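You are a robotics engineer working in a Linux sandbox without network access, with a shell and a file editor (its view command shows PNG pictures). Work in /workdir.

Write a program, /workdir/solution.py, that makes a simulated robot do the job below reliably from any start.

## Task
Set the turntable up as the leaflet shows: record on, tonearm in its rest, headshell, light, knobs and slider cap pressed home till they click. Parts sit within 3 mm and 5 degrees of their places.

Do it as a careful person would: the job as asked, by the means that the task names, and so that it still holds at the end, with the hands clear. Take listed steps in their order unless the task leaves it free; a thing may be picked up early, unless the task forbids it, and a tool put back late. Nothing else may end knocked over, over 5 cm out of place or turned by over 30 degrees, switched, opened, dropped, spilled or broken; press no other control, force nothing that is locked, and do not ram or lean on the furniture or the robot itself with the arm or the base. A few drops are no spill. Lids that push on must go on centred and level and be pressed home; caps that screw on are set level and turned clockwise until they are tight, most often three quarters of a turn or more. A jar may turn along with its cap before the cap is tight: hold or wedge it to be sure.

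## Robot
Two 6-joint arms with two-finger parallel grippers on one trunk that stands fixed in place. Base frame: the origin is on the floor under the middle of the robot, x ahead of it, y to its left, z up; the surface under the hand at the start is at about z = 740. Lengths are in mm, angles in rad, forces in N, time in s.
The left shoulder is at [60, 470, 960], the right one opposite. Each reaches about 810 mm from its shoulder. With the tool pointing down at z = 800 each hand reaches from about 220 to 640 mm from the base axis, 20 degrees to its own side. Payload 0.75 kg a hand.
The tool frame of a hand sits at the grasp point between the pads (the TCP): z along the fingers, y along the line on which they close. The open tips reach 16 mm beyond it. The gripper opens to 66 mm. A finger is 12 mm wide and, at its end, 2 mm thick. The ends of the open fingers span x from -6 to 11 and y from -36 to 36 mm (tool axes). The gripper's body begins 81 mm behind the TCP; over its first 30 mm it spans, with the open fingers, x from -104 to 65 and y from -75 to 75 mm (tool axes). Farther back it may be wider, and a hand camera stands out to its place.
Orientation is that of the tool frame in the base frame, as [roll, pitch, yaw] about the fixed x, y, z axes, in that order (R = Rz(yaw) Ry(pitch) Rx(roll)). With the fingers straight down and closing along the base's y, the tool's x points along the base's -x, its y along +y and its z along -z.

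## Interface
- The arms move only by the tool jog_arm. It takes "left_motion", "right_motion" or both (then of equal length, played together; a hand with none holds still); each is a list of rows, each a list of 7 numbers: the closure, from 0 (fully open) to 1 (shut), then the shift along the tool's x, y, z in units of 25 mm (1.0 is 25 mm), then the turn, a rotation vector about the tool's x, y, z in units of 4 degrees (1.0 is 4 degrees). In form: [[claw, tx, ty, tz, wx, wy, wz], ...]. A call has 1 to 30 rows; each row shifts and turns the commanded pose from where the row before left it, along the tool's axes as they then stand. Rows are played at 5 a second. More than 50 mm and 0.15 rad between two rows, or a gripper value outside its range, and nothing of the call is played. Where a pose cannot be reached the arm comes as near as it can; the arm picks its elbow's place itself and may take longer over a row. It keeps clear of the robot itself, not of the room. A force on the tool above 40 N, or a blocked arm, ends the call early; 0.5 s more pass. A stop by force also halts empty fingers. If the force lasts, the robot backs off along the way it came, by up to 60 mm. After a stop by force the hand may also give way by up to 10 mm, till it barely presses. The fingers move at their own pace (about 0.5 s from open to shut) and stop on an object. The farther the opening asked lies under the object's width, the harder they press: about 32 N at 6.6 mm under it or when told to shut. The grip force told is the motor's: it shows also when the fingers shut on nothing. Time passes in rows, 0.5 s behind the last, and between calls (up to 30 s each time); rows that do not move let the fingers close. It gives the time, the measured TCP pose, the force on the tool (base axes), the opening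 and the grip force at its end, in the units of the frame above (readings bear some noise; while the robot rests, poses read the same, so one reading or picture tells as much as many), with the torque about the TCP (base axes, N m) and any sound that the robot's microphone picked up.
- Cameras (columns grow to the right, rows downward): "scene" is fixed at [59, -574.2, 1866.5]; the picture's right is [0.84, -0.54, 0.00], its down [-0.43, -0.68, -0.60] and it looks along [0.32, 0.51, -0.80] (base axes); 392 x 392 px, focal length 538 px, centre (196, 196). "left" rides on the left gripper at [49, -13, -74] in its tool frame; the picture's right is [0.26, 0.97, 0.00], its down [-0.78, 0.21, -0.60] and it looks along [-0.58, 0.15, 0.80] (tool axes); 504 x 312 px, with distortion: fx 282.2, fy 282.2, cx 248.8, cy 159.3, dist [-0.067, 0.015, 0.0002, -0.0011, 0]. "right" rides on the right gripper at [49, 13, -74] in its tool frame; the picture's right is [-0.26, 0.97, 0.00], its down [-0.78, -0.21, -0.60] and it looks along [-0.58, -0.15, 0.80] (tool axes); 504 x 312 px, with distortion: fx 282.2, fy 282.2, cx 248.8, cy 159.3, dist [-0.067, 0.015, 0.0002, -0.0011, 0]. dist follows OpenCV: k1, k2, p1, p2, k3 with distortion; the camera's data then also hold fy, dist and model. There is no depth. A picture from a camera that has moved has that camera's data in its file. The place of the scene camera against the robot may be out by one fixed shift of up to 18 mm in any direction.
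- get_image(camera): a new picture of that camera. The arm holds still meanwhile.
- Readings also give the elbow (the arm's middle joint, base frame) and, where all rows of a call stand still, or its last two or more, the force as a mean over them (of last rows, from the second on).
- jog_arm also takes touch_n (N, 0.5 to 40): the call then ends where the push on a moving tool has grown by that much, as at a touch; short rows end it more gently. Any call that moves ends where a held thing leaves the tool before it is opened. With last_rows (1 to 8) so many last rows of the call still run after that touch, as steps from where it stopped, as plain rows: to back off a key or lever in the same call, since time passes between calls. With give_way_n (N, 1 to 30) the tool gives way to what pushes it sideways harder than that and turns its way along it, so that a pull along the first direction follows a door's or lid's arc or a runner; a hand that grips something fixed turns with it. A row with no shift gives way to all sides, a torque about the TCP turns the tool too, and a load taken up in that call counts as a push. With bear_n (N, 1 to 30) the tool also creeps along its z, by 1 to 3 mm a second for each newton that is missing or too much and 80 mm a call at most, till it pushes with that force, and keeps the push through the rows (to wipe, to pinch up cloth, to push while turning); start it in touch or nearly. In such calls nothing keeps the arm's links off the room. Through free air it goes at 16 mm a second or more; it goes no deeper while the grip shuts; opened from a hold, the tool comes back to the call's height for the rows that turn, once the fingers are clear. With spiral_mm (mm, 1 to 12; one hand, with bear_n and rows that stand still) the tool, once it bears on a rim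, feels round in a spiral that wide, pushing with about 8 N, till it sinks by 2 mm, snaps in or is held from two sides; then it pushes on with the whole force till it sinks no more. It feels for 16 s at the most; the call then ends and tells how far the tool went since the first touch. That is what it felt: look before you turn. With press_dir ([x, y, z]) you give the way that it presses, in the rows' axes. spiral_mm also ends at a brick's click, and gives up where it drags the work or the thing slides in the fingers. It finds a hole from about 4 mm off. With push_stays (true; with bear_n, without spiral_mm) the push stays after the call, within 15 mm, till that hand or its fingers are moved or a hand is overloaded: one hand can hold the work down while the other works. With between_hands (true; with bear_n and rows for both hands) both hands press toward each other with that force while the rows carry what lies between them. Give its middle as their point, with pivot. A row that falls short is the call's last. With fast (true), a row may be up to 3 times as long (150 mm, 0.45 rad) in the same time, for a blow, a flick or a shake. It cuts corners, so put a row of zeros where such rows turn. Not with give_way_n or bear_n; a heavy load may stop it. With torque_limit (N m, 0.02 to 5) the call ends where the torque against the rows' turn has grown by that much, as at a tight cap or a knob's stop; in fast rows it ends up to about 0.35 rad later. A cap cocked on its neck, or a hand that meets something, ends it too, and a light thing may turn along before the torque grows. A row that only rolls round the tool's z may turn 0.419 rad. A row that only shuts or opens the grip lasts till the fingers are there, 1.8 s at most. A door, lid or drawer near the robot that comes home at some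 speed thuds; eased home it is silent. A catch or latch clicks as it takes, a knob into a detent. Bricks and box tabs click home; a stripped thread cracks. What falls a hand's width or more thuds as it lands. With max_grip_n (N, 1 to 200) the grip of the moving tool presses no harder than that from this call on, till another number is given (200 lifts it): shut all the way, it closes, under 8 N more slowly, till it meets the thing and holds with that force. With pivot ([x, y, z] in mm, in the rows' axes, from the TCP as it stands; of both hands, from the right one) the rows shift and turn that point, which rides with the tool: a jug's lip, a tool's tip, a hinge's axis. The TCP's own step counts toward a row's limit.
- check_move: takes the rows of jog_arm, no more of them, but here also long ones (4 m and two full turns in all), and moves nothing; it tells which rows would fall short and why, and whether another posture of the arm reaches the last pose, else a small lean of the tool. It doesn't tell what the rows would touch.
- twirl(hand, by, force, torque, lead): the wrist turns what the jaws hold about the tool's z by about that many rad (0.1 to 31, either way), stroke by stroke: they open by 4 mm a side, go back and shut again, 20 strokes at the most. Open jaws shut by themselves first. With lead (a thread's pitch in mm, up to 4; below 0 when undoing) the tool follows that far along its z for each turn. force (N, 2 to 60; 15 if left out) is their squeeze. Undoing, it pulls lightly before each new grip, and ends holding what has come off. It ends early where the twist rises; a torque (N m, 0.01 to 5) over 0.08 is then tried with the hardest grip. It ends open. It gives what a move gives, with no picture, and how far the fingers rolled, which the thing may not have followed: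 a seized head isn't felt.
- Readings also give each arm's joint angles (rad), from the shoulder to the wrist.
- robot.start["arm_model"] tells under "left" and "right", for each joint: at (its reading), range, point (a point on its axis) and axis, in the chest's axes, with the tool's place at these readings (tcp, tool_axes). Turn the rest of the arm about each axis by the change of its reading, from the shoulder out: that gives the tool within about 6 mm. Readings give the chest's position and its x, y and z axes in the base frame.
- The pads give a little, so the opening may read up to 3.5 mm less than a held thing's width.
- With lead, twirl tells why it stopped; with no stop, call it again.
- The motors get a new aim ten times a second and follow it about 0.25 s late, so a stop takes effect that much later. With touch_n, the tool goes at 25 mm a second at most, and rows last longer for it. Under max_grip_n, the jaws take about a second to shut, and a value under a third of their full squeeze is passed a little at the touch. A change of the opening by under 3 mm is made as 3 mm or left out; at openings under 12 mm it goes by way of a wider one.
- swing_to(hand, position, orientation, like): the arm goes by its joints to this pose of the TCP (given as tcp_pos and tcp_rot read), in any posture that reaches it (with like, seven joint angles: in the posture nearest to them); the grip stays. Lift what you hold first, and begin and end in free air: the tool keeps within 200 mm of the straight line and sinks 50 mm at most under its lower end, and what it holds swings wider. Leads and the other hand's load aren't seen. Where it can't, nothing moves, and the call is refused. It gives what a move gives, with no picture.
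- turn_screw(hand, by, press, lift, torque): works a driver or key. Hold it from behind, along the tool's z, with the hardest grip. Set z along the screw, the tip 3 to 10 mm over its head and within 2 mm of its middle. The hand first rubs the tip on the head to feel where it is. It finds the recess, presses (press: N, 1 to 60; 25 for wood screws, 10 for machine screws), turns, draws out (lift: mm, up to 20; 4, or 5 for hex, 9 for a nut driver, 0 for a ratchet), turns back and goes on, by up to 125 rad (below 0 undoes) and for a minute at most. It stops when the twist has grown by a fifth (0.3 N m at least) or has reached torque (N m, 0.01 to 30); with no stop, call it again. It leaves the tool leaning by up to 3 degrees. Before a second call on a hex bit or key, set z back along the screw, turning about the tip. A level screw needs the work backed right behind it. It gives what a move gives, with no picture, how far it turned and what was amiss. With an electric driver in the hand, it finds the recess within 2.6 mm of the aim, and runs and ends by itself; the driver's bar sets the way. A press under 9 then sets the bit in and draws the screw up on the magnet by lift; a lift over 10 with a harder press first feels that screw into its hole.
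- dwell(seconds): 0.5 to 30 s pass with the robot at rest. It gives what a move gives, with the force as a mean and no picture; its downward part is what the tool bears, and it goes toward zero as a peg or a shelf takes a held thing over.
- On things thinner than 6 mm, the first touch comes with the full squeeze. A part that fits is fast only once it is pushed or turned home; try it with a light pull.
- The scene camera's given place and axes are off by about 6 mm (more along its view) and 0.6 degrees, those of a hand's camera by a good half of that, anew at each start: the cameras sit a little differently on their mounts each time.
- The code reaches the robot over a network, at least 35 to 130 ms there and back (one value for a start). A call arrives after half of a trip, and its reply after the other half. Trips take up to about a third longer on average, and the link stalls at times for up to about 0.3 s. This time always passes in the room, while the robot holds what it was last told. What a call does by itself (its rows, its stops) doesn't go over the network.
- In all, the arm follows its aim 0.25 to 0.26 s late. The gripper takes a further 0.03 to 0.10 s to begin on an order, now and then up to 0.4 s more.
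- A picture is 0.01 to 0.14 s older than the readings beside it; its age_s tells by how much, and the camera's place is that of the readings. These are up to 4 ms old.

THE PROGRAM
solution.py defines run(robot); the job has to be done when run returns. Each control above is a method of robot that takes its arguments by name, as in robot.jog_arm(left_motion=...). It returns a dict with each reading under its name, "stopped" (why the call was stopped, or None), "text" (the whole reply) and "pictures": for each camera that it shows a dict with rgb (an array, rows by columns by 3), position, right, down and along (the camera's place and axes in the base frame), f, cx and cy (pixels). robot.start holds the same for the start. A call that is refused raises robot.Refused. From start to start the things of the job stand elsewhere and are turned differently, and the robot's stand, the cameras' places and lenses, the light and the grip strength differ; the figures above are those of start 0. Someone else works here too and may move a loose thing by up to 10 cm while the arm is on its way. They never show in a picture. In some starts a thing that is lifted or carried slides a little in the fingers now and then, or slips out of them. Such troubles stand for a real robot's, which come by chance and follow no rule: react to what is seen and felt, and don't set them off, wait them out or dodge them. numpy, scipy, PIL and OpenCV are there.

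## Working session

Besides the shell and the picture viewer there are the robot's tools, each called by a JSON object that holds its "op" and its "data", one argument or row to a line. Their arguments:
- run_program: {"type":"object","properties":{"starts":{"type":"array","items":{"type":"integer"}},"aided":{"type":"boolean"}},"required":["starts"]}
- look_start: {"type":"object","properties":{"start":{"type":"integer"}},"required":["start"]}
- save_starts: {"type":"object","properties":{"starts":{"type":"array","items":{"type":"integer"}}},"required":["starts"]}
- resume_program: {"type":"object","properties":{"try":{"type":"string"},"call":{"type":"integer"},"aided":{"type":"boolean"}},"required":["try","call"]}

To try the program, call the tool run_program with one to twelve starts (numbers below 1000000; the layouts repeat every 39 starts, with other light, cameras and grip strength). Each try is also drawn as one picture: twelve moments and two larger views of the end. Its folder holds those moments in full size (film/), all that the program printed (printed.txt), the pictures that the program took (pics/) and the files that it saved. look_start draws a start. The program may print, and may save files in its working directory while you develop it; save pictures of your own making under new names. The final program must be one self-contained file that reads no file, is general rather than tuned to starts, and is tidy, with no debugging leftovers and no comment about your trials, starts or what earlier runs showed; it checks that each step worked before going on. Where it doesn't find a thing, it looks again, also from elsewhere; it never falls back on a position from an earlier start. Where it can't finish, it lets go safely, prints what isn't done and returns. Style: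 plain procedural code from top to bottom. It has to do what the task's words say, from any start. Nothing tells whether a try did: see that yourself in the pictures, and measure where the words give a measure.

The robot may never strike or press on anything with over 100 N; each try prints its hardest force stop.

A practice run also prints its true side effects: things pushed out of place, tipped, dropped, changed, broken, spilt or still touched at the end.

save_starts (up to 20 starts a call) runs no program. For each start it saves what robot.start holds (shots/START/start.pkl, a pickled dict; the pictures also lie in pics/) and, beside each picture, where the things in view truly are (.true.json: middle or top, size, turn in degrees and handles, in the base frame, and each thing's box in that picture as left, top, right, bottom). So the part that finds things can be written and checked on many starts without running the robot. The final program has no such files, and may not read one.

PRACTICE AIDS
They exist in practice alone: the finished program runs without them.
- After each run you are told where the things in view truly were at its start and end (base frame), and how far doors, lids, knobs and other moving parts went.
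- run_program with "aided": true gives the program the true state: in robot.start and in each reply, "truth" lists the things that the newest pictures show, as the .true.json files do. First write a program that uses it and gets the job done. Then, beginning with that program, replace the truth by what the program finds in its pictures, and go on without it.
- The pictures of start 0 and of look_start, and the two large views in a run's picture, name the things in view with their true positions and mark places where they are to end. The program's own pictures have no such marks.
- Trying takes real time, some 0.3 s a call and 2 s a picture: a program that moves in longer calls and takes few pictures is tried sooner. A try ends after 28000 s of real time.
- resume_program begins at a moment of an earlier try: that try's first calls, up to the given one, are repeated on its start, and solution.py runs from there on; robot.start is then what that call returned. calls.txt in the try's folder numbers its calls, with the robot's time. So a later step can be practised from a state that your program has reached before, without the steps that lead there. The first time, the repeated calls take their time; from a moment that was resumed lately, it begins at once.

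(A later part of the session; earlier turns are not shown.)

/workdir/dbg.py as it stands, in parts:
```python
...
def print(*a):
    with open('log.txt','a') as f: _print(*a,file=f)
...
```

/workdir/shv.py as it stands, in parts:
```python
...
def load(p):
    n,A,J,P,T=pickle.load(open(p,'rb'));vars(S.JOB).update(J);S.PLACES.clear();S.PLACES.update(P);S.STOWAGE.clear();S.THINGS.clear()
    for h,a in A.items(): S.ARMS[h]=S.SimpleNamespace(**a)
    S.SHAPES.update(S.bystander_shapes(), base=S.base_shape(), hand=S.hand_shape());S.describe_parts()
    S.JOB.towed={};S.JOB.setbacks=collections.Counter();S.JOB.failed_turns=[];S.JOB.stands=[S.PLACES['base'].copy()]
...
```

```bash
cd /workdir && cat src/90_job.py src/70_plan.py
```

```text
# ---------------------------------------------------------------- the job

def is_done(name):
    return name in JOB.seated and (name in JOB.clicked or not PARTS[name].clicks)


def note_loose(name, T):
    PLACES[name], JOB.evidence[name] = T, 0
    del JOB.seated[name]


def check_tonearm():
    """Looks from up to three sides till it sees the tonearm in its rest. Notes it as loose if it is seen elsewhere."""
    name = "headshell" if "headshell" in JOB.seated else "tonearm"
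    seat, pivot, sightings = PARTS[name].seat, PARTS["tonearm"].seat, []
    for side in (0, 0.6, -0.6):
        for view in views_of([apply(PLACES["base"], (*REST, 0))[:2]], 250, (0, side, -1), DECK):
            base = sight_base(view)
            found = measure(view, name, base @ seat, base @ pivot, [0.5, 0.5, 1, 0.03, 0.01, 0.12])
            T = found.T @ inv(seat) @ pivot
            trace("over", name=name, off=off_seat(name, found.T, base), turn=angle_between(base @ pivot, T))
            if found.good and angle_between(base @ pivot, T) < 4:
                return
            if found.good:
                sightings.append((found.support, T))
    if sightings:
        note_loose("tonearm", max(sightings, key=lambda sighting: sighting[0])[1])


def sight_weight():
    """Measures from above where the counterweight sits on its stub. Tells whether it was plainly seen."""
    name, seat = "counterweight", PARTS["counterweight"].seat
    for view in views_of([apply(PLACES["base"], seat[:3, 3])[:2]], 200, height=DECK + 30):
        base = sight_base(view)
        found = measure(view, name, base @ seat, base @ seat, [0.5, 0.5, 3, 0.02, 0.02, 0.02])
        trace("over", name=name, off=off_seat(name, found.T, base))
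        if found.support > 0.7:
            JOB.seated[name] = shift(0, off_seat(name, found.T, base)[1], 0) @ seat
            return True
    return False


def check_weight():
    """Sees to the counterweight, which creeps when the base slides. The base is slid again if it is out of reach."""
    fine = sight_weight() and abs(weight_error()) < 1.6 or nudge_weight() or abs(weight_error()) < 2
    room = None if fine else plan_room("counterweight", np.inf)
    if room:
        tow(*room)
    else:
        JOB.weight_in_doubt = False


def check_record():
    """Looks whether the record still lies on the platter. If it has been knocked off, it is noted as loose."""
    seat = PARTS["record"].seat
    for view in views_of([apply(PLACES["base"], seat[:3, 3])[:2]], 300, height=DECK):
        T = sight_base(view) @ seat
        found = measure(view, "record", T, T, [1.5, 1.5, 1, 0.02, 0.02, 0.02])
        if found.count > 25 and found.support < 0.45:
            note_loose("record", T)


def attempt(action, name, leg, stance):
    """Does something with a part. Unless that gets through, the tool's turn in the stance is noted as a poor one."""
    JOB.failed_turns.append(stance.tool[:3, :3])
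    action(name, leg)
    JOB.failed_turns.pop()


def sits_as_planned(leg):
    arm, planned = ARMS[leg.hand], leg.start.hold
    return not arm.mishaps and norm((arm.hold - planned)[:3, 3]) < 3 and angle_between(arm.hold, planned) < 4


def carry_on(name):
    """Makes room for a part if it needs that, or else takes it on the next leg of its way."""
    hand, (cost, legs) = holder(name), plan_legs(name)
    awkward = not legs or not hand and cost > AWKWARD_COST - 2 * JOB.setbacks[name]
    room = plan_room(name, cost) if awkward else None
    if room:
        tow(*room)
    elif legs:
        leg = legs[0]
        park(OTHER[leg.hand])
        if not hand:
            attempt(pick_up, name, leg, leg.start)
        if hand or sits_as_planned(leg):
            attempt(set_down if not leg.end.seat else lay_disc if name in DISCS else seat_part, name, leg, leg.end)
    elif hand:
        put_aside(hand)
    else:
        forget(name)
        raise Setback(f"there is no way to bring the {name} to its place")


def has_unknown_ends(name):
    """Whether a part may lie the other way round from how it is noted."""
    toppled = name in JOB.handled and (name == "adapter" or "knob" in name)
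    return (toppled or name in ("cap", "light")) and name not in JOB.ends_known


def take_a_step(name):
    """Does the next thing that brings a part nearer to its place."""
    for hand, arm in ARMS.items():
        if arm.held not in (None, name):
            put_aside(hand)
    if name in JOB.seated:
        press_from_above(name)
        if name not in JOB.clicked:
            note_loose(name, PLACES[name])
            raise Setback(f"the {name} didn't click")
        JOB.seated[name] = PARTS[name].seat
        note_base(PLACES["base"])
    elif name not in PLACES and not holder(name):
        JOB.evidence = {thing: min(evidence, 40) * (thing not in PARTS) for thing, evidence in JOB.evidence.items()}
        look_for(name)
    elif name in PLACES and has_unknown_ends(name):
        tell_ends_apart(name)
    else:
        carry_on(name)


def find_base_anew():
    """Looks for the base, with the hands kept higher than it is, wherever it may stand now."""
    before = PLACES["base"][:3, 3]
    PLACES["unseen"] = shift(0, 0, TABLE - 90)
    try:
        for hand in sorted(ARMS, key=lambda hand: bool(ARMS[hand].held)):
            rise(hand, TABLE + 125)
            with suppress(Setback):
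                park(hand)
        look_for_base(before)
    finally:
        del PLACES["unseen"]
    JOB.base_lost = False
    JOB.false_alarms += norm(PLACES["base"][:3, 3] - before) < 3


def regroup(setback):
    """Takes the hands out of close quarters and finds out what they still hold."""
    missing = str(setback) if isinstance(setback, Missing) else None
    JOB.base_lost |= missing == "base"
    for hand, arm in sorted(ARMS.items(), key=lambda item: not item[1].held):
        lift_off(hand)
        arm.mishaps += 1 + (abs(arm.width - arm.grip) > 3)
        name = arm.held
        if name and arm.width < EMPTY_WIDTH:
            note_release(hand)
            set_opening(hand, 12)
            forget(name)
        elif name and not JOB.base_lost and not sight_held(take_picture(hand), hand):
            if name not in DISCS and arm.mishaps > 1:
                put_aside(hand)
                forget(name)
    if JOB.base_lost:
        find_base_anew()
    elif missing:
        forget(missing)
    elif JOB.part and PARTS[JOB.part].host == "tonearm" and JOB.setbacks[JOB.part] % 3 == 2:
        check_tonearm()


def next_part():
    return next((name for name in PARTS if not is_done(name)), None)


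def assemble():
    """Works on the first part that isn't done, tries again after each setback, and looks the whole over at the end."""
    steps, setback = Counter(), None
    while steps[JOB.part] < 40 and JOB.setbacks[JOB.part] < 9:
        steps[JOB.part] += 1
        try:
            if setback:
                pending, setback = setback, None
                regroup(pending)
            if JOB.weight_in_doubt and is_done(JOB.part) and is_done("counterweight"):
                check_weight()
                continue
            if JOB.part != next_part():
                JOB.part, JOB.failed_turns, JOB.false_alarms = next_part(), [], 0
                trace("part")
            if JOB.part:
                take_a_step(JOB.part)
                continue
            check_tonearm()
            if not next_part():
                check_weight()
                check_record()
                return
        except Setback as trouble:
            trace("SETBACK", why=repr(trouble))
            setback = trouble
            JOB.setbacks[JOB.part] += 1
    raise Setback(f"no headway with the {JOB.part or 'last check'} ({setback})")


def stand_clear():
    """Puts down what the hands still hold and takes them away."""
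    for hand, arm in ARMS.items():
        with suppress(Setback):
            lift_off(hand)
            if arm.held:
                put_aside(hand)
        with suppress(Setback):
            park(hand)


def run(robot):
    wake_up(robot)
    SHAPES.update(bystander_shapes(), base=base_shape(), hand=hand_shape())
    describe_parts()
    try:
        get_bearings()
        assemble()
    except Exception as trouble:
        trace("crash", why=trouble)
        print("Stopped:", trouble)
    stand_clear()
    undone = [name for name in PARTS if not is_done(name) or name == "counterweight" and abs(weight_error()) > 3]
    print("Not done: " + ", ".join(undone) if undone else "The turntable is set up.")
# ---------------------------------------------------------------- choosing hands and holds
# A stop is a pose of a part, with all the stances in which a hand can hold it there.
# A leg takes the part from one stop to another in one hand and with one hold.

def off_seat(name, T, base):
    """How far the middle of a part at T is from its place, in the base's frame."""
    return apply(inv(base) @ T, SHAPES[name]["middle"]) - apply(PARTS[name].seat, SHAPES[name]["middle"])


def seat_poses(name):
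    """Poses in which a part may be brought to its seat. A disc comes in a little aslant and is let go above it."""
    part, seat = PARTS[name], PLACES["base"] @ PARTS[name].seat
    if name in DISCS:
        return np.array([seat @ pose(rz(turn)) @ shift(0, 0, 10) @ pose(ry(-slant)) @ flip
                         for turn in range(0, 360, 5) for slant in (3, 6) for flip in part.turns[[0, 36]]])
    if name == "platter":
        return np.array([seat @ pose(rz(turn)) @ T for turn in range(0, 120, 10) for T in part.turns])
    return seat @ part.turns


def lying_poses(name):
    """The like poses of a loose part, with its foot on the table if it is about there."""
    height = apply(PLACES[name], SHAPES[name]["points"])[:, 2].min() - TABLE
    return moved(PLACES[name], -height * UP * (abs(height) < 4)) @ PARTS[name].turns


def askew_tools(name, tools):
    """Tool poses that meet a part a little askew, so that it turns as the fingers shut, and what they cost."""
    tips, found = tools @ shift(TIP - [0, 0, 5]), [(tools, 0.0)]
    for angle in (-13, -7, 7, 13):
        found.append((tips @ pose(rx(angle)) @ shift([0, 0, 5] - TIP), 2 + abs(angle) / 3 + 20 * (name in DISCS)))
    for angle in (-36, -24, -12, 12, 24, 36) if name in ("light", "cap") else ():
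        turned_tips = tips.copy()
        turned_tips[..., :3, :3] = rz(angle) @ tips[..., :3, :3]
        found.append((turned_tips @ shift([0, 0, 5] - TIP), 2 + abs(angle) / 6))
    return found


def make_stop(name, holds, poses, leave, seat=False, askew=False):
    """The reachable stances for a part in any of the poses, from which it can be taken away by the shift leave."""
    exact, found = poses[None] @ holds[:, None], []
    for tools, price in askew_tools(name, exact) if askew else [(exact, 0.0)]:
        wrist = tools[..., 2, 3] - 97 * tools[..., 2, 2] - 60 * np.abs(tools[..., 2, 1])
        level_jaws = np.abs(tools[..., 2, 1]) < 0.3
        hold, turn = np.nonzero((tools[..., 2, 2] < 0.1) & (wrist > TABLE + 10) & (seat | level_jaws))
        tools = tools[hold, turn]
        extra = price + (np.arccos(np.clip(-tools[:, 2, 2], -1, 1)) / 0.9) ** 2
        extra += 100 * (name == "light" and price > 0) * (np.abs(holds[hold, 2, 1]) > 0.9)
        extra += (name not in DISCS) * (1 if seat else 30) * exact[hold, turn, 2, 1] ** 2
        extra += 12 * (seat and PARTS[name].host == "tonearm") * (tools[:, :3, 0] @ unit(leave) < 0.3)
        extra += sum(2.0 * ((tools[:, :3, :3] * R).sum((1, 2)) > 2.93) for R in JOB.failed_turns)
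        passes = (tools, tools @ shift(0, 0, -STANDOFF), shift(leave) @ tools)
        for (h, hand), side in product(enumerate(ARMS), (1, -1)):
            q = np.array([rough_joints(hand, T, side) for T in passes])
            room = joint_room(hand, q).min(0) - (np.ptp(q, axis=0).max(1) > 0.8)
            bend = (q[..., 2] * JOINT_SIGNS[hand][2]).min(0)
            cost = extra + 2 * np.exp(-np.maximum(room, 0) / 0.12) + 3 * np.exp((0.35 - bend) / 0.3)
            cost += 0.25 * np.abs(q[0, :, 3])
            k = np.flatnonzero(room > 0.02)
            found.append((h * len(holds) + hold[k], cost[k], tools[k], poses[turn[k]], inv(holds)[hold[k]],
                          q[1, k], q[2, k], np.full(len(k), price > 0)))
    stop = dict(zip(("way", *STANCE_KEYS[:-1]), map(np.concatenate, zip(*found))))
    return SimpleNamespace(**stop, opening=np.zeros(len(stop["way"])), leave=leave, seat=seat)


def check_stance(name, stop, k, hand, width):
    """Settles how far the fingers open in a stance, and adds to its cost for passing close to other things."""
    T, options = stop.tool[k], []
    path = np.array([T @ shift(0, 0, -back) for back in (0, 10, 24, STANDOFF)] + [moved(T, stop.leave)])
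    forearm = clearance(forearm_centres(link_frames(hand, stop.back[k][None])), FOREARM_RADIUS)[0]
    skew = np.abs(np.sin(np.arccos(np.abs(T[:3, 1] @ stop.pose[k][:3, :3]).max().clip(0, 1)))) * stop.askew[k]
    for play_room, price in ((16, 0), (8, 0.5 if stop.seat else 1.5)):
        opening = min(FULL_OPENING, width + play_room + 30 * skew)
        gap = min(hand_clearance(hand, path, opening, [name]).min(), forearm)
        options.append((price + 3 * np.exp(-gap / 2) + 8 * max(0.3 - gap, 0) if gap > -1.2 else np.inf, opening))
        if options[0][0] < 1.2:
            break
    price, stop.opening[k] = min(options)
    stop.cost[k] += price


def table_room(points, skip):
    """For each set of points just above the table, the least gap to the table's edge and to the things on it."""
    edges = ConvexHull(JOB.bare_table).equations
    return np.minimum(clearance(points, 8, skip, table=False),
                      -(points[..., :2] @ edges[:, :2].T + edges[:, 2]).max((1, 2)))


def free_spots(name, footprint):
    """A few spots spread over the table round which the points of a part's footprint are free."""
    footprint = footprint[np.unique(np.round(footprint[:, :2] / 10), axis=0, return_index=True)[1]] * [1, 1, 0]
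    grid = np.array(list(product(range(235, 580, 15), range(-345, 346, 15), [TABLE])), float)
    gaps, spots = table_room(grid[:, None] + footprint + 12 * UP, [name]), []
    for aim in STAGING_AIMS:
        k = np.argmin(norm(grid[:, :2] - aim) - 5 * gaps + 1000 * (gaps < 5))
        if gaps[k] >= 5 and all(norm(grid[k] - other) > 50 for other in spots):
            spots.append(grid[k])
    return spots


def staging_poses(name, rests):
    """Poses in which a part can be set down, to be taken anew."""
    form = SHAPES[name]
    for rest in () if name in DISCS else rests:
        centred = moved(rest, -(rest[:3, :3] @ form["middle"]) * [1, 1, 0])
        for turn in range(0, 360, 360 if form["order"] > 6 and abs(rest[2, 2]) > 0.9 else 30):
            T = pose(rz(turn)) @ centred
            yield from (moved(T, spot) for spot in free_spots(name, apply(T, form["points"])))


def best_route(name, stops, widths, prices, held=None):
    """The cheapest chain of legs from the first stop to the second, by way of the others."""
    def cheapest(stop):
        costs = np.full(2 * len(widths), np.inf)
        np.minimum.at(costs, stop.way, stop.cost)
        return costs + np.tile(prices, 2) / 2

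    costs = np.array([cheapest(stop) for stop in stops])
    if held:
        costs[0] = np.where(np.arange(costs.shape[1]) == held, 0, np.inf)
    while True:
        to_go, routes = np.full(len(stops), np.inf), [[] for _ in stops]
        to_go[1] = 0
        for _ in range(4):
            onward = (costs + to_go[:, None])[1:]
            ends, total = onward.argmin(0) + 1, costs + onward.min(0) + LEG_COST
            routes = [[(a, ends[w], w)] + routes[ends[w]] if total[a, w] < to_go[a] else routes[a]
                      for a, w in enumerate(total.argmin(1))]
            to_go = np.minimum(to_go, total.min(1))
        legs, settled = [], True
        for a, b, way in routes[0]:
            hand, hold = list(ARMS)[way // len(widths)], way % len(widths)
            ends = []
            for i in (a, b)[bool(held) and a == 0:]:
                stop = stops[i]
                k = np.argmin(np.where(stop.way == way, stop.cost, np.inf))
                if not stop.opening[k]:
                    check_stance(name, stop, k, hand, widths[hold])
                    costs[i], settled = cheapest(stop), False
                stance = {key: getattr(stop, key)[k] for key in STANCE_KEYS}
                ends.append(SimpleNamespace(**stance, leave=stop.leave, seat=stop.seat))
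            legs.append(SimpleNamespace(hand=hand, width=widths[hold], start=ends[0], end=ends[-1]))
        if settled:
            return to_go[0], legs


def plan_legs(name):
    """The cost and the legs of bringing a part to its seat, from where it lies or from the hand that has it."""
    part, hand, lift = PARTS[name], holder(name), UP * (42 if name in DISCS else 22)
    holds, widths, prices, held = part.holds, part.widths, part.costs, None
    if hand:
        holds = np.r_[holds, [inv(ARMS[hand].hold)]]
        widths, prices = np.r_[widths, ARMS[hand].width + 2], np.r_[prices, 0]
        held = (list(ARMS).index(hand) + 1) * len(holds) - 1
    out_of_seat = PLACES["base"][:3, :3] @ part.way * -(part.engaged + part.hover)
    seat = make_stop(name, holds, seat_poses(name), out_of_seat, seat=True)
    seat.cost[seat.way == held] += 100 * bool(hand and ARMS[hand].mishaps > 1)
    start = np.zeros((0, 4, 4)) if hand else lying_poses(name)
    leave = out_of_seat if not hand and norm(off_seat(name, PLACES[name], PLACES["base"])) < part.engaged else lift
    stops = [make_stop(name, holds, start, leave), seat]
    cost, legs = best_route(name, stops, widths, prices, held)
    if cost > 2 * LEG_COST + 3:
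        stops[0] = make_stop(name, holds, start, leave, askew=True)
    falls = SHAPES[name]["falls"] if name in JOB.handled else []
    for rests, enough in ((SHAPES[name]["rests"], 2 * LEG_COST + 3), (falls, 5 * LEG_COST)):
        if rests and cost > enough:
            stops += [make_stop(name, holds, T @ part.turns, lift) for T in staging_poses(name, rests)]
            for stop in stops[2:] if hand else ():
                stop.cost[(stop.way % len(holds) == len(holds) - 1) & (stop.way != held)] = np.inf
            cost, legs = best_route(name, stops, widths, prices, held)
    trace("plan", name=name, cost=cost, legs=legs)
    return cost, legs


def riders(thing):
    """The parts that go along when the base or the rack is slid."""
    return list(JOB.seated) if thing == "base" else [name for name in DISCS if name in PLACES.keys() - JOB.seated]


def note_slid(thing, T):
    step = T @ inv(PLACES[thing])
    for name in [thing, *riders(thing)]:
        PLACES[name] = step @ PLACES[name]


def plan_towing(thing, goal):
    """The best leg for sliding the base, held by a bare post, or the rack, held by a pair of rails. May be None."""
    now, holds = PLACES[thing], []
    way = (goal - now)[:3, 3]
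    along = unit(way) @ now[:3, :3]
    for x, y in product((-60, 60), (-29, 29)) if thing == "rack" else ():
        holds += grips((x, y, 33), EYE[1], -UP, 18, 6, np.arange(-75, 76, 7.5))
    for name, (spot, width) in BARE_POSTS.items() if thing == "base" else ():
        for turn in range(0, 360, 15) if name not in JOB.seated else ():
            price = norm(np.cross((*spot, 0), along)) / 20 + 2 - 2 * abs(rz(turn)[0] @ along)
            holds += grips((*spot, DECK + 8), rz(turn)[0], -UP, width, 4, np.arange(-60, 61, 10), [1], price)
    if not holds:
        return None
    tools, widths, prices = map(np.array, zip(*holds))
    stop = make_stop(thing, tools, now[None], way)
    stop.leave = np.zeros(3)
    for k, hand in enumerate(ARMS):
        lever = np.cross(stop.tool[:, :3, 3] - SHOULDERS[hand], unit(way))[:, 2] * (thing == "base")
        stop.cost += np.where(stop.way // len(tools) == k, np.inf if ARMS[hand].held else (lever / 250) ** 4, 0)
    return next(iter(best_route(None, [stop, stop], widths, prices)[1]), None)


def towing_goals(name):
    """Groups of places, the best first, to which the rack or the base may be slid and still be about where it was."""
    if name in riders("rack") and "rack" in PLACES and "rack" not in JOB.towed:
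        rack = PLACES["rack"]
        toward = unit((SHOULDERS[nearer_first(rack[:3, 3])[0]] - rack[:3, 3]) * [1, 1, 0])
        for turn, size in product((20, -20, 10, -10), (28, 14)):
            yield "rack", [moved(rack @ pose(rz(turn)), toward * size)]
    back, longest = -JOB.towed.get("base", 0), 65
    if JOB.setbacks[name] > 2:
        back, longest = (JOB.stands[0] - PLACES["base"])[:3, 3], 140
    for turn in range(JOB.setbacks[name] % 3 * 15, 360, 45):
        ways = [back + rz(turn) @ (size, 0, 0) for size in (40, 28)]
        yield "base", [moved(PLACES["base"], way) for way in ways if 15 < norm(way) < longest]


def towing_end(thing, goal, leg):
    """Where a thing ends that is towed toward the goal. The base swings round the post by which it is pulled."""
    if thing == "rack":
        return goal
    T, step = PLACES["base"], (goal - PLACES["base"])[:3, 3] / 8
    post = apply(inv(T) @ leg.start.tool, TIP) * [1, 1, 0]
    for _ in range(8):
        lever = T[:3, :3] @ post
        turn = np.cross(lever, step) / (lever @ lever + FOOT_SPREAD ** 2)
        T = pose(rot(turn) @ T[:3, :3], T[:3, 3] + step - np.cross(turn, lever))
    return T


def may_stand(thing, T, squeeze):
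    """Whether the rack or the base has room at T, give or take the squeeze, and faces about as it first did."""
    x, y, _ = SHAPES[thing]["points"].max(0)
    footprint = apply(T, list(product(np.linspace(-x, x, 25), np.linspace(-y, y, 19), [12])))
    return (table_room(footprint[None], [thing, *riders(thing)])[0] > -squeeze
            and (thing == "rack" or angle_between(T, JOB.stands[0]) < 22))


def plan_room(name, cost):
    """A small move of the rack or the base that makes a part much easier to fit: thing, goal and leg, or None."""
    best, least = None, cost - 6
    for thing, goals in towing_goals(name):
        now = PLACES[thing]
        for goal in goals if not best or best[0] == thing else ():
            leg = plan_towing(thing, goal)
            if leg and may_stand(thing, towing_end(thing, goal, leg), min(2 * JOB.setbacks[name], 6)):
                note_slid(thing, towing_end(thing, goal, leg))
                cost = plan_legs(name)[0] + leg.start.cost / 2
                note_slid(thing, now)
                if cost < least:
                    best, least = (thing, goal, leg), cost
                break
    return best
```

```bash
cd /workdir && cat somepics.py; ls runs/068_start376 runs/068_start376/pics | head -30; python somepics.py 068 376 56 61 62 63 64 65
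```

```text
import sys,glob,os
from PIL import Image, ImageDraw
d=glob.glob('runs/%03d_start%s'%(int(sys.argv[1]),sys.argv[2]))[0]
ps=sorted(glob.glob(d+'/pics/*.png'),key=lambda p:int(os.path.basename(p).split('_')[0]))
if len(sys.argv)==3: print(' '.join(os.path.basename(p)[:-4] for p in ps[-45:])); sys.exit()
ps=[p for p in ps if str(int(os.path.basename(p).split('_')[0])) in sys.argv[3:]]
W,H,n=504,312,3
im=Image.new('RGB',(W*n,H*((len(ps)+n-1)//n)))
for k,p in enumerate(ps):
    im.paste(Image.open(p).convert('RGB').resize((W,H)),(k%n*W,k//n*H)); ImageDraw.Draw(im).text((k%n*W+3,k//n*H+3),os.path.basename(p),fill=(255,255,0))
im.save('v/a.png')
runs/068_start376:
calls.txt
film
film.png
log.pkl
log.txt
pics
printed.txt
snap117.pkl
snap174.pkl
snap228.pkl
snap259.pkl
snap86.pkl
solution.py

runs/068_start376/pics:
000_left.json
000_left.png
000_right.json
000_right.png
000_scene.json
000_scene.png
003_right.json
003_right.png
007_right.json
007_right.png
010_left.json
010_left.png
015_right.json
015_right.png
```

```bash
cd /workdir && awk '$1>=670 && $1<=720' runs/068_start221/log.txt | cut -c1-220 | head -40; grep -n "call 69" runs/068_start221/log.txt; sed -n '680,696p' runs/068_start221/calls.txt | cut -c1-200
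```

```text
 670 1082 press n 15.0 left -0.7 miss [0.2 0.0 0.7 0.0 -0.1 0.0] force [4.0 4.1 13.3]
 674 1088 base v109 support 0.91 count 366 surprise 0.7
 674 1088 blue knob v109 support 0.87 count 126 surprise 0.4
 674 1088 result off [-0.1 -0.1 -0.1] tilt 0.2
 678 1095 cap v110 support 1.00 count 69 surprise 0.4
 678 1095 cap v110 support 0.69 count 86 surprise 0.4
 681 1099 cap v111 support 0.99 count 85 surprise 0.6
 681 1099 cap v111 support 0.78 count 72 surprise 0.5
 681 1099 ends votes [91.4 52.0]
 681 1099 PLAN cap 4.0 R23/67(cam below)
 685 1104 cap v112 support 0.97 count 58 surprise 0.6
 688 1109 settled miss [-0.5 0.6 0.8 -0.0 0.1 0.1]
 689 1110 shut width 21.1 wanted 22.0 miss [-0.6 0.5 0.8 -0.0 0.1 0.1]
 691 1112 cap v113 support 1.00 count 43 surprise 0.9
 691 1112 hold change [0.1 0.4 0.0 -0.3 0.2 0.4]
 693 1115 SETBACK why Setback('a swing went astray')
 698 1122 base v114 support 0.00 count 0 surprise 0.0
 701 1126 base v115 support 0.00 count 0 surprise 0.0
 704 1131 base v116 support 0.78 count 178 surprise 0.6
 707 1135 base v117 support 0.00 count 0 surprise 0.0
 710 1138 base v118 support 0.91 count 82 surprise 0.7
 713 1141 base v119 support 0.00 count 0 surprise 0.0
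 716 1144 base v120 support 0.94 count 55 surprise 0.1
 719 1148 base v121 support 0.79 count 317 surprise 0.6
409:     call 693 swing_to heard: thud stopped (right hand): the held thing left the tool; the commanded pose is now the measured one thud
680 1099.1 s jog_arm
681 1099.2 s get_image
682 1100.8 s jog_arm
683 1102.5 s swing_to
684 1103.7 s jog_arm
685 1103.8 s get_image
686 1105.8 s jog_arm
687 1107.0 s jog_arm
688 1109.0 s jog_arm
689 1110.3 s jog_arm
690 1112.3 s jog_arm
691 1112.3 s get_image
692 1113.6 s swing_to
693 1115.3 s swing_to
694 1116.9 s jog_arm
695 1118.7 s swing_to
696 1119.9 s jog_arm
```

```bash
cd /workdir && python somepics.py 068 376; ls runs/068_start376/pics | grep png | sed -n '55,72p'; python somepics.py 068 376 258 264 283 290 294 297 304 307 310
```

```text
703_left 706_left 709_left 713_left 716_left 719_right 722_right 725_right 728_right 731_right 734_right 737_right 740_left 743_left 746_left 749_left 753_left 757_left 761_left 764_right 768_right 772_right 775_right 778_right 781_right 784_right 787_left 790_left 794_left 797_left 800_left 803_left 806_left 809_right 812_right 815_right 818_right 821_right 824_right 827_right 830_left 833_left 840_left 850_left 859_scene
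276_left.png
280_left.png
282_left.png
296_left.png
301_left.png
312_left.png
316_left.png
322_left.png
330_left.png
335_right.png
338_right.png
345_right.png
349_right.png
352_right.png
355_right.png
358_right.png
361_right.png
367_left.pngTraceback (most recent call last):
    fh = fp.fileno()
         ^^^^^^^^^
AttributeError: '_idat' object has no attribute 'fileno'

During handling of the above exception, another exception occurred:

Traceback (most recent call last):
  File "/workdir/somepics.py", line 11, in <module>
    im.save('v/a.png')
    ~~~~~~~^^^^^^^^^^^
ValueError: cannot write empty image
```

View /workdir/runs/068_start221/film.png

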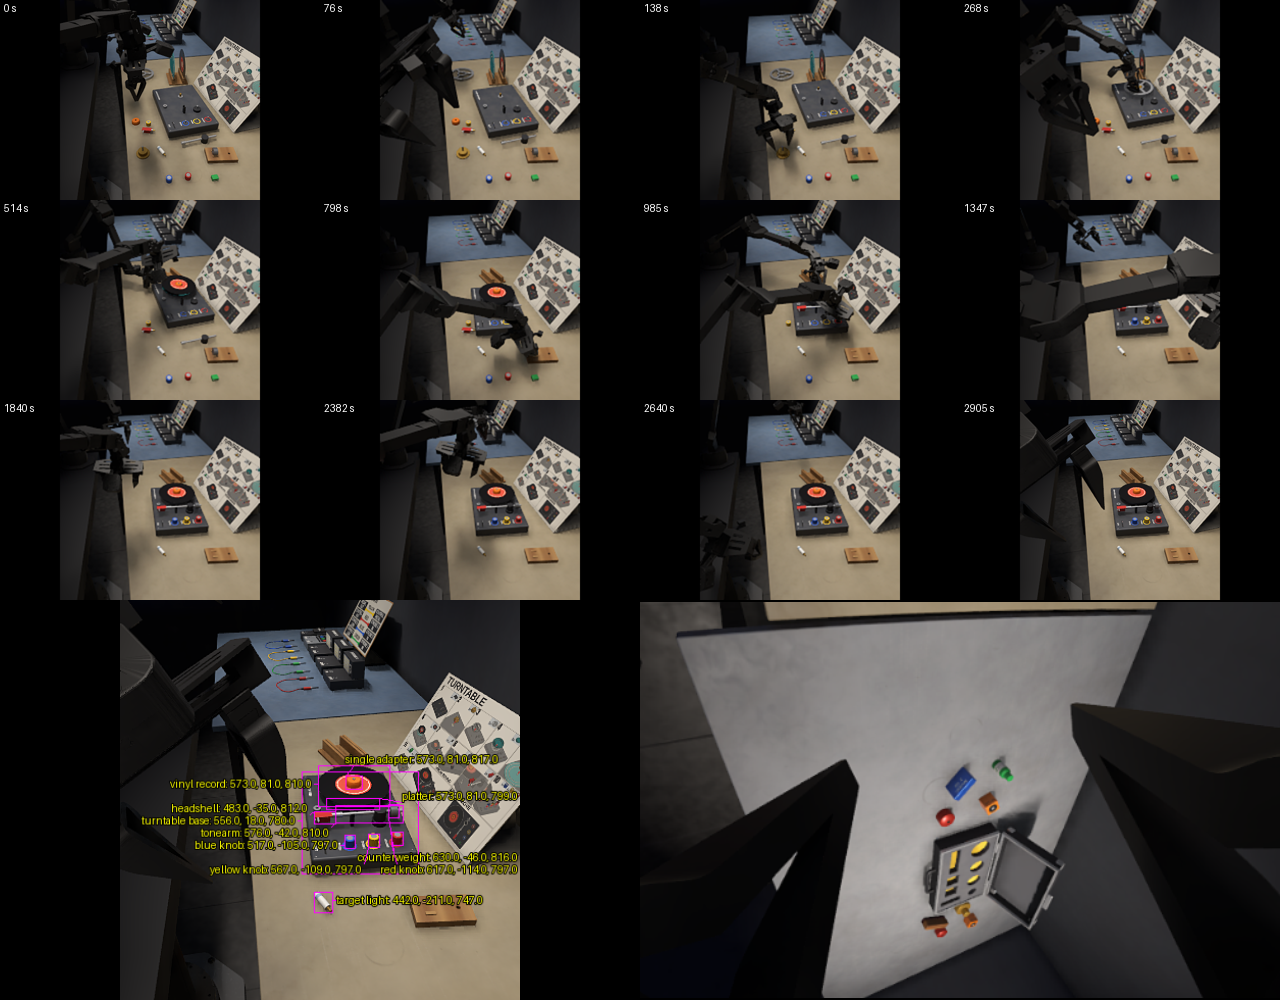

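```bash
cd /workdir && cat src/55_travel.py src/50_move.py; cat dev.py | head -120
```

```text
# ---------------------------------------------------------------- keeping clear of things

def clearance(centres, radii, skip=(), table=True):
    """For each set of spheres, the least gap to the table, the robot's trunk and the things on the table."""
    x, y, z = np.moveaxis(centres, -1, 0)
    trunk = np.minimum(np.hypot(np.maximum(x - TRUNK_FRONT, 0), np.maximum(np.abs(y) - 350, 0)),
                       np.hypot(np.maximum(x - STAND_FRONT, 0), np.maximum(z - STAND_TOP, 0)))
    gaps = np.minimum(z - TABLE * table - radii, 5 * (trunk - radii))
    radii = np.broadcast_to(radii, gaps.shape)
    for name, T in PLACES.items():
        if name not in skip:
            form, local = SHAPES[name], apply(inv(T), centres)
            near = norm(local - form["middle"]) - radii < form["radius"] + 30
            berth = RECORD_BERTH * (name == "record" and name in JOB.seated)
            local, sizes, least = local[near], radii[near] + berth, gaps[near]
            for s in form["solids"] if len(local) else ():
                close = norm(local - s["middle"]) - sizes < s["radius"] + 30
                least[close] = np.minimum(least[close], distance_to(s, local[close]) - sizes[close])
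            gaps[near] = least
    return np.minimum(gaps.min(-1), 30)


def hand_clearance(hand, poses, width, skip=()):
    spheres = hand_spheres(hand, width)
    return clearance(spheres[:, :3] @ np.swapaxes(poses[:, :3, :3], 1, 2) + poses[:, None, :3, 3], spheres[:, 3], skip)


def forearm_centres(frames):
    return frames[:, 2, None, :3, 3] + frames[:, 2, None, :3, 2] * np.arange(0, 300, 50)[:, None]


def arm_spheres(hand, q):
    """The centres and radii of spheres round the forearm, the hand and what it holds."""
    arm, frames = ARMS[hand], link_frames(hand, q)
    spheres = hand_spheres(hand, arm.width)
    if arm.held:
        points = SHAPES[arm.held]["points"]
        points = points[np.unique(np.round(points / 12), axis=0, return_index=True)[1]]
        spheres = np.vstack([spheres, np.c_[apply(arm.hold, points), np.zeros(len(points))]])
    centres = spheres[:, :3] @ np.swapaxes(frames[:, 6, :3, :3], 1, 2) + frames[:, 6, None, :3, 3]
    return np.concatenate([centres, forearm_centres(frames)], 1), np.r_[spheres[:, 3], np.full(6, FOREARM_RADIUS)]


def arm_clearance(hand, q):
    """The least gap round an arm for each set of joint readings, the other arm included."""
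    centres, radii = arm_spheres(hand, q)
    others, sizes = arm_spheres(OTHER[hand], ARMS[OTHER[hand]].q[None])
    telling = (sizes > 15) | (np.arange(len(sizes)) % 11 == 0)
    others, sizes = others[0, telling], sizes[telling]
    apart = (norm(centres[:, ::3, None] - others) - radii[::3, None] - sizes).min((1, 2)) - 15
    return np.minimum(clearance(centres, radii), apart)


def swing_is_clear(hand, a, b, ends):
    """Whether a swing keeps its distance. Near the given ends (pose, gap) of the way it may pass closer."""
    path = np.linspace(a, b, int(np.abs(b - a).max() / 0.04) + 3)
    poses, wanted = tool_pose(hand, path), np.full(len(path), 22.0)
    for end, gap in ends:
        away = norm(((poses - end)[:, :3] * [25, 25, 25, 1]).reshape(len(path), -1))
        wanted = np.minimum(wanted, gap - 2 + 0.25 * away)
    return all((arm_clearance(hand, path[k::4]) > wanted[k::4]).all() for k in (2, 0, 1, 3) if k < len(path))


def raised(hand, q):
    """Postures above the given one, the lowest first."""
    T = tool_pose(hand, q)
    for size in (0.12, 0.25, 0.45, 0.7):
        yield from (q + size * np.array([0, -1, elbow, 0, 0, 0]) for elbow in (0.5, 0, 1))
        yield from (exact_joints(hand, moved(T, size * np.array([ahead, 0, 400])), q) for ahead in (0, 200))


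def find_way(hand, goal):
    """Joint readings to swing through on the way to the goal, or None."""
    start = ARMS[hand].q
    pair = np.array([start, goal])
    ends = list(zip(tool_pose(hand, pair), arm_clearance(hand, pair)))
    known = {}

    def is_usable(q):
        return q is goal or q is start or joint_room(hand, q) > 0.03 and q[2] > ELBOW_CROOK + LEAST_BEND + 0.05

    def is_clear(a, b):
        key = a.tobytes(), b.tobytes()
        if key not in known:
            known[key] = is_usable(a) and is_usable(b) and swing_is_clear(hand, a, b, ends)
        return known[key]

    if is_clear(start, goal):
        return [goal]
    firsts, middles, lasts = (list(raised(hand, q)) for q in (start, pair.mean(0), goal))
    ways = [[q] for trio in zip(middles, lasts, firsts) for q in trio]
    firsts = list(islice((q for q in firsts[::-1] if is_clear(start, q)), 6))[::-1] + [start]
    lasts = list(islice((q for q in lasts[::-1] if is_clear(q, goal)), 6))[::-1]
    ways += [list(two) for two in product(firsts, lasts)]
    rng = np.random.default_rng(len(JOB.failed_turns))
    ways += [[firsts[rng.integers(len(firsts))], middles[10] + rng.normal(0, 0.4, 6), lasts[rng.integers(len(lasts))]]
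             for _ in range(60 * bool(lasts))]
    for way in ways:
        stops = [start, *way, goal]
        if all(is_clear(a, b) for a, b in zip(stops, stops[1:])):
            return stops[1:]
    return None


def parking_joints(hand):
    """A posture high up and to the side, with the hand turned about as it is now."""
    q = ARMS[hand].q
    return np.array([-0.1, -0.55, 1.75, 0, 1.45, np.clip(q[5], -2.6, 2.6)])


def travel(hand, goal):
    """Takes an arm to the joint readings, round the things on the table. The other arm makes room if it has to."""
    way = find_way(hand, goal)
    other = OTHER[hand]
    if way is None and ARMS[other].retreat is None and norm(ARMS[other].q - parking_joints(other)) > 0.2:
        for q in find_way(other, parking_joints(other)) or []:
            swing(other, q)
        way = find_way(hand, goal)
    if way is None:
        raise Setback("no clear way for the arm")
    for q in way:
        swing(hand, q)


def go_to(hand, T, like):
    travel(hand, exact_joints(hand, T, like))
    play(hand, [], rest=3)


def park(hand):
    if norm(ARMS[hand].q - parking_joints(hand)) > 0.2:
        travel(hand, parking_joints(hand))


def rise(hand, level):
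    """Takes a hand straight up till it and what it holds are above the level, or as near to that as it reaches."""
    centres, radii = arm_spheres(hand, ARMS[hand].q[None])
    lack = level - (centres[0, :, 2] - radii).min()
    for share in (1, 0.6, 0.3) if lack > 0 else ():
        with suppress(Setback):
            glide(hand, moved(tool_pose(hand), share * lack * UP), free=False)
            return


def tool_turn(azimuth, tilt, spin):
    """A tool that leans from straight down toward the azimuth. With no spin its camera is on the near side."""
    return rz(azimuth) @ ry(180 - tilt) @ rz(spin)


def go_to_best(hand, poses, costs, gap):
    """Takes the tool to the cheapest pose that is in reach and has the gap round it. Gives that pose, or None."""
    q = np.vstack([rough_joints(hand, poses, side) for side in (1, -1)])
    costs = np.tile(costs, 2) + 0.15 * np.abs(q - ARMS[hand].q).sum(1) + 0.3 * np.abs(q[:, 3])
    order = np.argsort(costs)
    order = order[joint_room(hand, q[order]) > 0.1][:400]
    free = (k for k in order if arm_clearance(hand, q[k][None])[0] > gap)
    for k in islice(free, 8):
        with suppress(Setback):
            go_to(hand, poses[k % len(poses)], q[k])
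            return poses[k % len(poses)]
    return None


def go_to_view(hand, target, distance, turns, costs):
    """Takes the camera to the cheapest free view of the target, with one of the given turns of the tool."""
    spot = apply(camera_pose(hand), distance * VIEW_AIM)
    return go_to_best(hand, np.array([pose(R, target - R @ spot) for R in turns]), costs, 20) is not None


def downward_turns(hand, target):
    """Turns of the tool with which a hand may work at a point."""
    azimuth = heading(target - SHOULDERS[hand])
    return np.array([tool_turn(azimuth + a, tilt, spin)
                     for a, tilt, spin in product(range(-40, 41, 20), range(0, 61, 10), range(0, 360, 30))])


def nearer_first(point):
    return sorted(ARMS, key=lambda hand: -point[1] * SHOULDERS[hand][1])


def watch(hand, target, distance, line=-UP):
    """Takes an empty hand's camera to a view of the target that is as nearly along the line as can be."""
    turns = downward_turns(hand, target)
    costs = 4 * norm(turns @ camera_pose(hand)[:3, :3] @ VIEW_AIM - unit(line))
    there = go_to_view(hand, target, distance, turns, costs)
    if there and hand_clearance(hand, tool_pose(hand)[None], FULL_OPENING)[0] > 10:
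        set_opening(hand, FULL_OPENING)
    return there


# ---------------------------------------------------------------- moving the arms

def read_pose(reply, hand):
    return pose(Rotation.from_euler("xyz", reply[hand + "_tcp_rot"]).as_matrix(), reply[hand + "_tcp_pos"])


def listen(reply):
    """Notes when the part that is being fitted has clicked home."""
    if "snap" in str(reply.get("heard")):
        JOB.clicked.add(JOB.part)
    return reply


def take_readings(reply):
    """Notes a reply. The joint readings are coarse, so they are fused with the finer pose reading."""
    for hand, arm in ARMS.items():
        q = np.delete(reply[hand + "_joint angles"], 2)
        J, weights = jacobian(hand, q), np.repeat([1 / 0.1 ** 2, 1 / 0.001 ** 2], 3)
        miss = gap_between(tool_pose(hand, q, true=False), read_pose(reply, hand))
        arm.q = q + np.linalg.solve((J.T * weights) @ J + np.eye(6) / 0.00055 ** 2, (J.T * weights) @ miss)
        arm.width = reply[hand + "_gripper_width"]
    return listen(reply)


def play(hand, aims, rest=3):
    """Sends the arm through joint aims, one row each, and lets it come to rest. Tells why it was stopped, if it was."""
    arm = ARMS[hand]
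    poses = tool_pose(hand, np.array([arm.aim, *aims]), true=False)
    steps = [step_of(inv(a) @ b) / ROW_UNITS for a, b in zip(poses, poses[1:])] + rest * [np.zeros(6)]
    rows = [[float(arm.claw), *step.tolist()] for step in steps]
    for first in range(0, len(rows), 30):
        try:
            reply = take_readings(JOB.robot.jog_arm(**{hand + "_motion": rows[first:first + 30]}))
        except JOB.robot.Refused as refusal:
            reply = dict(stopped=str(refusal))
        if reply["stopped"]:
            break
    if reply["stopped"]:
        arm.aim, arm.aim_is_sure = arm.q - sag(hand, arm.q), False
    elif len(aims):
        arm.aim = aims[-1]
    return reply["stopped"]


def aim_for(hand, q, way):
    """The aim that brings the joints to q when they go the given way: it leads them by their sag and friction."""
    return q - sag(hand, q) - ARMS[hand].bias + FRICTION * way


def learn_bias(hand, before, way):
    """Notes what sag and friction leave unexplained in the joints that have just moved the way they were driven."""
    arm = ARMS[hand]
    slipped = ((arm.q - before) * way > 0.002) & arm.aim_is_sure
    arm.bias = np.clip(arm.bias + 0.55 * slipped * (aim_for(hand, arm.q, way) - arm.aim), -0.03, 0.03)


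def glide(hand, T, pace=12, rest=3, free=True):
    """Moves the tool straight to T at about pace mm a row. If it is free of any touch, the joints' bias is learnt."""
    arm = ARMS[hand]
    start, path = tool_pose(hand), [arm.q]
    gap = gap_between(start, T)
    count = int(max(norm(gap[:3]) / pace, norm(gap[3:]) / 0.07)) + 1
    for share in np.arange(1, count + 1) / count:
        path.append(exact_joints(hand, between(start, T, share), path[-1]))
    path = np.array(path)
    if joint_room(hand, path[-1]) < -0.1 or norm(gap_between(tool_pose(hand, path[-1]), T)[:3]) > 4:
        raise Setback("a pose is out of reach")
    ways = np.tanh(np.diff(path, axis=0) * count / 0.0015)
    if play(hand, aim_for(hand, path[1:], ways), rest):
        raise Setback("the hand was stopped")
    if free:
        learn_bias(hand, path[0], ways[-1])


def settle(hand, T, point, within, axis=np.zeros(3), tries=6, free=True):
    """Nudges the tool till the given point of it lies where T has it. Small misses along the axis don't count."""
    arm, miss, in_vain = ARMS[hand], np.inf, 0
    for tried in range(tries):
        gap = gap_between(tool_pose(hand), T, point)
        gap[:3] -= axis * np.clip(gap[:3] @ axis, -1, 1)
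        in_vain, miss = in_vain + norm(gap[:3]) * (norm(gap[:3]) > max(0.85 * miss, 2)), norm(gap[:3])
        if miss < within * max(1, 2 * tried / tries) and norm(gap[3:]) < 0.02 or free and in_vain > 7:
            return
        J = jacobian(hand, arm.q, point) * np.repeat([1, 40], 3)[:, None]
        damping = np.diag([15, 15, 15, 90, 90, 20]) ** 2
        step = 0.8 * np.linalg.solve(J.T @ J + damping, J.T @ (gap * np.repeat([1, 40], 3)))
        way, before = np.sign(step) * (np.abs(step) * norm(J.T) > 0.2), arm.q
        aim = aim_for(hand, arm.q + step, 0.85 * way)
        aim = np.where(way * (aim - arm.aim) < np.abs(step), arm.aim + step * np.abs(way), aim)
        if play(hand, [aim], rest=2):
            raise Setback("the hand was stopped")
        if free:
            learn_bias(hand, before, way)


def swing(hand, q, halvings=3):
    """Moves the arm by its joints to the readings q, in stretches that each keep close to a straight line."""
    arm = ARMS[hand]
    arm.retreat = None
    aim = np.clip(aim_for(hand, q, np.tanh((q - arm.q) / 0.05)), *arm.limits.T)
    path = tool_pose(hand, np.linspace(arm.aim, aim, 9), true=False)
    at = path[:, :3, 3]
    curved = norm(at - np.linspace(at[0], at[-1], 9)).max() > 110 or at[:, 2].min() < at[[0, -1], 2].min() - 30
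    if halvings and curved:
        middles = arm.q + np.outer([0.5, 0.4, 0.6, 0.3, 0.7, 0.2, 0.8], q - arm.q)
        swing(hand, middles[np.minimum(np.abs(middles[:, 4]), 0.3).argmax()], halvings - 1)
        swing(hand, q, halvings - 1)
        return
    try:
        stopped = take_readings(JOB.robot.swing_to(
            hand=hand, position=at[-1].tolist(), like=np.insert(aim, 2, 0).tolist(),
            orientation=Rotation.from_matrix(path[-1, :3, :3]).as_euler("xyz").tolist()))["stopped"]
    except JOB.robot.Refused:
        trace("swing refused", q=arm.q, to=q, why=__import__("sys").exc_info()[1])
        stopped = play(hand, np.linspace(arm.aim, aim, int(np.abs(aim - arm.aim).sum() / 0.06) + 2)[1:])
    arm.aim, arm.aim_is_sure = aim, not stopped and np.abs(arm.q - q).max() < 0.25
    if not arm.aim_is_sure:
        arm.aim = arm.q - sag(hand, arm.q)
        raise Setback("a swing went astray")


def withdraw(hand):
    """Takes a hand back out of close quarters, by the way that was noted for it."""
    arm = ARMS[hand]
    if arm.retreat is not None:
        T, arm.retreat = arm.retreat, None
        glide(hand, T, pace=6, free=False)


def set_opening(hand, width):
    claw = float(np.clip(1 - width / FULL_OPENING, 0, 1))
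    if claw != ARMS[hand].claw:
        ARMS[hand].claw = claw
        play(hand, [], rest=3)


def take_picture(hand):
    """A picture of a hand's camera, with the camera's true place."""
    return make_view(hand, listen(JOB.robot.get_image(camera=hand))["pictures"][hand])


def make_view(hand, picture):
    arm = ARMS[hand]
    rgb = np.asarray(picture["rgb"])
    return dict(hand=hand, q=arm.q, width=arm.width, rgb=rgb, image=rgb.astype(np.float32), f=picture["f"],
                fy=picture.get("fy", picture["f"]), cx=picture["cx"] - 0.5, cy=picture["cy"] - 0.5,
                dist=np.array(picture.get("dist", np.zeros(5)), float), T=tool_pose(hand) @ camera_pose(hand),
                shows_base=False)


def wake_up(robot):
    """Sets up what is known about the arms from the start's readings."""
    JOB.robot, JOB.sightings, JOB.stands, JOB.seated, JOB.part, JOB.handled = robot, [], [], {}, None, set()
    JOB.clicked, JOB.ends_known, JOB.last_seen, JOB.failed_turns, JOB.towed = set(), set(), {}, [], {}
    JOB.setbacks, JOB.false_alarms, JOB.sloped_view = Counter(), 0, None
    JOB.base_lost = JOB.weight_in_doubt = False
    JOB.evidence, JOB.bare_table, JOB.table_colour = {}, np.zeros((0, 2)), 140 * TABLE_TINT
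    for notes in (PLACES, STOWAGE, THINGS):
        notes.clear()
    for hand in SHOULDERS:
        picture = robot.start["pictures"][hand]
        eye = pose(squared_up(np.c_[picture["right"], picture["down"], picture["along"]]), picture["position"])
        ARMS[hand] = SimpleNamespace(
            limits=np.delete(robot.start["arm_model"][hand]["range"], 2, 0), errors=np.zeros((8, 6)),
            error_poses=[np.eye(4)] * 8, camera=inv(read_pose(robot.start, hand)) @ eye,
            claw=0.0, bias=np.zeros(6), aim_is_sure=False, held=None, hold=None, grip=0, retreat=None, mishaps=0)
    take_readings(robot.start)
    for hand, arm in ARMS.items():
        arm.aim = arm.q - sag(hand, arm.q)


from xl import *
from show import *
from scipy.optimize import least_squares
def mk(R=np.eye(3),t=(0,0,0)):
    T=np.eye(4);T[:3,:3]=R;T[:3,3]=t;return T
def inv(T): return mk(T[:3,:3].T,-T[:3,:3].T@T[:3,3])
def ap(T,X): return np.asarray(X,float)@T[:3,:3].T+T[:3,3]
def ex(v): return mk(rotv(v[3:6]),v[:3])
def lg(T): return np.r_[T[:3,3],logr(T[:3,:3])]
def camT(c):
    u,_,v=np.linalg.svd(np.c_[c['right'],c['down'],c['along']]);return mk(u@v,c['position'])
def proj(c,X):
    x=X[...,0]/X[...,2];y=X[...,1]/X[...,2]
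    k1,k2,p1,p2,k3=c.get('dist',np.zeros(5));r2=x*x+y*y;s=1+r2*(k1+r2*k2)
    return np.stack([c['f']*(x*s+2*p1*x*y+p2*(r2+2*x*x))+c['cx']-.5,c.get('fy',c['f'])*(y*s+p1*(r2+2*y*y)+2*p2*x*y)+c['cy']-.5],-1)
def thingT(t):
    if t['tilt']>45:
        R=Rz(t['yaw'])@Rx(90) if t['name']!='slider cap' else Rz(t['yaw'])
    else: R=Rz(t['yaw'])
    return mk(R,t['centre'])
def boxpose(p):
    c=p['pic'];T0=camT(c);P=[];U=[]
    for t in p['truth']:
        if 'box' in t and t['name'] not in('slider cap','leaflet'):
            b=np.array(t['box'],float)
            X=ap(thingT(t),np.array([[i,j,k] for i in(-.5,.5) for j in(-.5,.5) for k in(-.5,.5)])*t['size'])
            P.append(X);U.append(b)
    def res(v):
        Ti=inv(T0@ex(v));r=[v[:3]/10,v[3:]/.05]
        for X,b in zip(P,U):
            Y=ap(Ti,X)
            if (Y[:,2]<30).any() or (np.abs(Y[:,:2]/Y[:,2:])>1.3).any(): continue
            u=proj(c,Y);e=np.r_[u.min(0),u.max(0)]-b
            r.append(e*((b>0)&(b<[503,311,503,311])))
        r=np.concatenate(r);return np.r_[r,np.zeros(100-len(r))]
    s=least_squares(res,np.zeros(6),x_scale=[1,1,1,.003,.003,.003],loss='soft_l1')
    return T0@ex(s.x),s.x,np.abs(s.fun[6:]).max(),(s.fun[6:]!=0).sum()
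def shot(s,c):
    d=pickle.load(open(f'shots/{s}/start.pkl','rb'))
    return dict(cam=c,tag=f'{s}{c}',pic=d['pictures'][c],truth=json.load(open(f'shots/{s}/pics/000_{c}.true.json'))['things'],r=d)
def ortho(c,Tco,z,xr=(-170,170),yr=(-120,120),k=2.5):
    xs=np.arange(xr[0],xr[1],1/k);ys=np.arange(yr[1],yr[0],-1/k)
    X=np.stack([*np.meshgrid(xs,ys),np.full((len(ys),len(xs)),z)],-1)
    u=proj(c,ap(Tco,X)).astype(np.float32)
    im=cv2.remap(c['rgb'][:,:,::-1].copy(),u[...,0],u[...,1],cv2.INTER_CUBIC)
    for x in range(-160,161,20): cv2.line(im,(int((x-xr[0])*k),0),(int((x-xr[0])*k),9999),(0,120,0) if x else (0,255,0),1)
    for y in range(-100,101,20): cv2.line(im,(0,int((yr[1]-y)*k)),(9999,int((yr[1]-y)*k)),(0,120,0) if y else (0,255,0),1)
    return im
```

```bash
cd /workdir && python - <<'E'
import pickle,numpy as np
np.set_printoptions(precision=1,suppress=True,linewidth=200)
L=pickle.load(open('runs/068_start221/log.pkl','rb'))
print(type(L),len(L))
try:
    for i in range(688,696):
        e=L[i]; 
        print(i, type(e), list(e.keys())[:30] if isinstance(e,dict) else [type(x) for x in e])
        break
except Exception as ex: print(ex)
E
cat mk.sh; cat aided.py | head -120
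```

```text
<class 'tuple'> 4
tuple index out of range
#!/bin/bash
cat src/*.py dbg.py "$@" > solution.py && python -c "import solution;solution.run"
def thing(n): return np.array(TRUTH[n]['centre'])
def tour():
    for hand in ('right','left'):
        park(OTHER[hand])
        for spot,d,da,tilt,spin in [((90,0),330,0,10,0),((60,0),300,50,15,0),((60,0),300,-50,15,0),((70,20),280,0,20,90),((70,-20),280,0,30,180),((40,0),260,45,30,180),((40,0),260,-45,30,-90)]:
            tg=apply(PLACES['base'],(*spot,DECK));a=heading(tg-SHOULDERS[hand])
            C=[(x,y,z) for x in(-30,-15,0,15,30) for y in(-10,0,10,20) for z in(-20,0,20)]
            if go_to_view(hand,tg,d,[tool_turn(a+da+x,tilt+y,spin+z) for x,y,z in C],[(abs(x)+2*abs(y)+abs(z))/15 for x,y,z in C]):
                sight_base(take_picture(hand))
        print(hand,1e3*ARMS[hand].errors[range(1,7),3+JOINT_AXES],ARMS[hand].errors[0,:3],ARMS[hand].errors[7,:3],[round(s['misfit']) for s in JOB.sightings])
def begin(robot):
    wake_up(robot);SHAPES['base']=base_shape();SHAPES.update(bystander_shapes());describe_parts()
    b=TRUTH['turntable base'];JOB.stands=[pose(rz(b['yaw']),[*b['centre'][:2],TABLE])];calibrate();JOB.doubt[-3:,-3:]=np.diag([4,4,1e-4]);PLACES['base']=JOB.stands[-1]
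    for h in ARMS:
        v=make_view(h,robot.start['pictures'][h]);print('fingers',sight_fingers(v));JOB.doubt[-3:,-3:]=np.diag([4,4,1e-4]) if h=='left' else JOB.doubt[-3:,-3:];sight_base(v)
    SHAPES['unseen']=shape([block((150,-600,0),(900,600,190),'any'),block((590,-400,0),(900,400,270),'any')]);PLACES['unseen']=shift(0,0,TABLE)
    for hand,s in (('left',1),('right',-1)):
        park(OTHER[hand]);set_opening(hand,0)
        for x,y in ((320,70),(320,330),(590,360),(560,70)):
            watch(hand,np.array([x,s*y,TABLE]),400);take_picture(hand)
    del PLACES['unseen']
    robot.get_image(camera='scene')
    from_truth();tour();from_truth()
def from_truth(names=NAMES):
    D=PLACES['base']@inv(true_pose('base',TRUTH['turntable base']));D=shift(PLACES['base'][:3,3]-true_pose('base',TRUTH['turntable base'])[:3,3])
    for k in names:
        if NAMES[k] in TRUTH and k!='base': PLACES[k]=D@true_pose(k,TRUTH[NAMES[k]])
```

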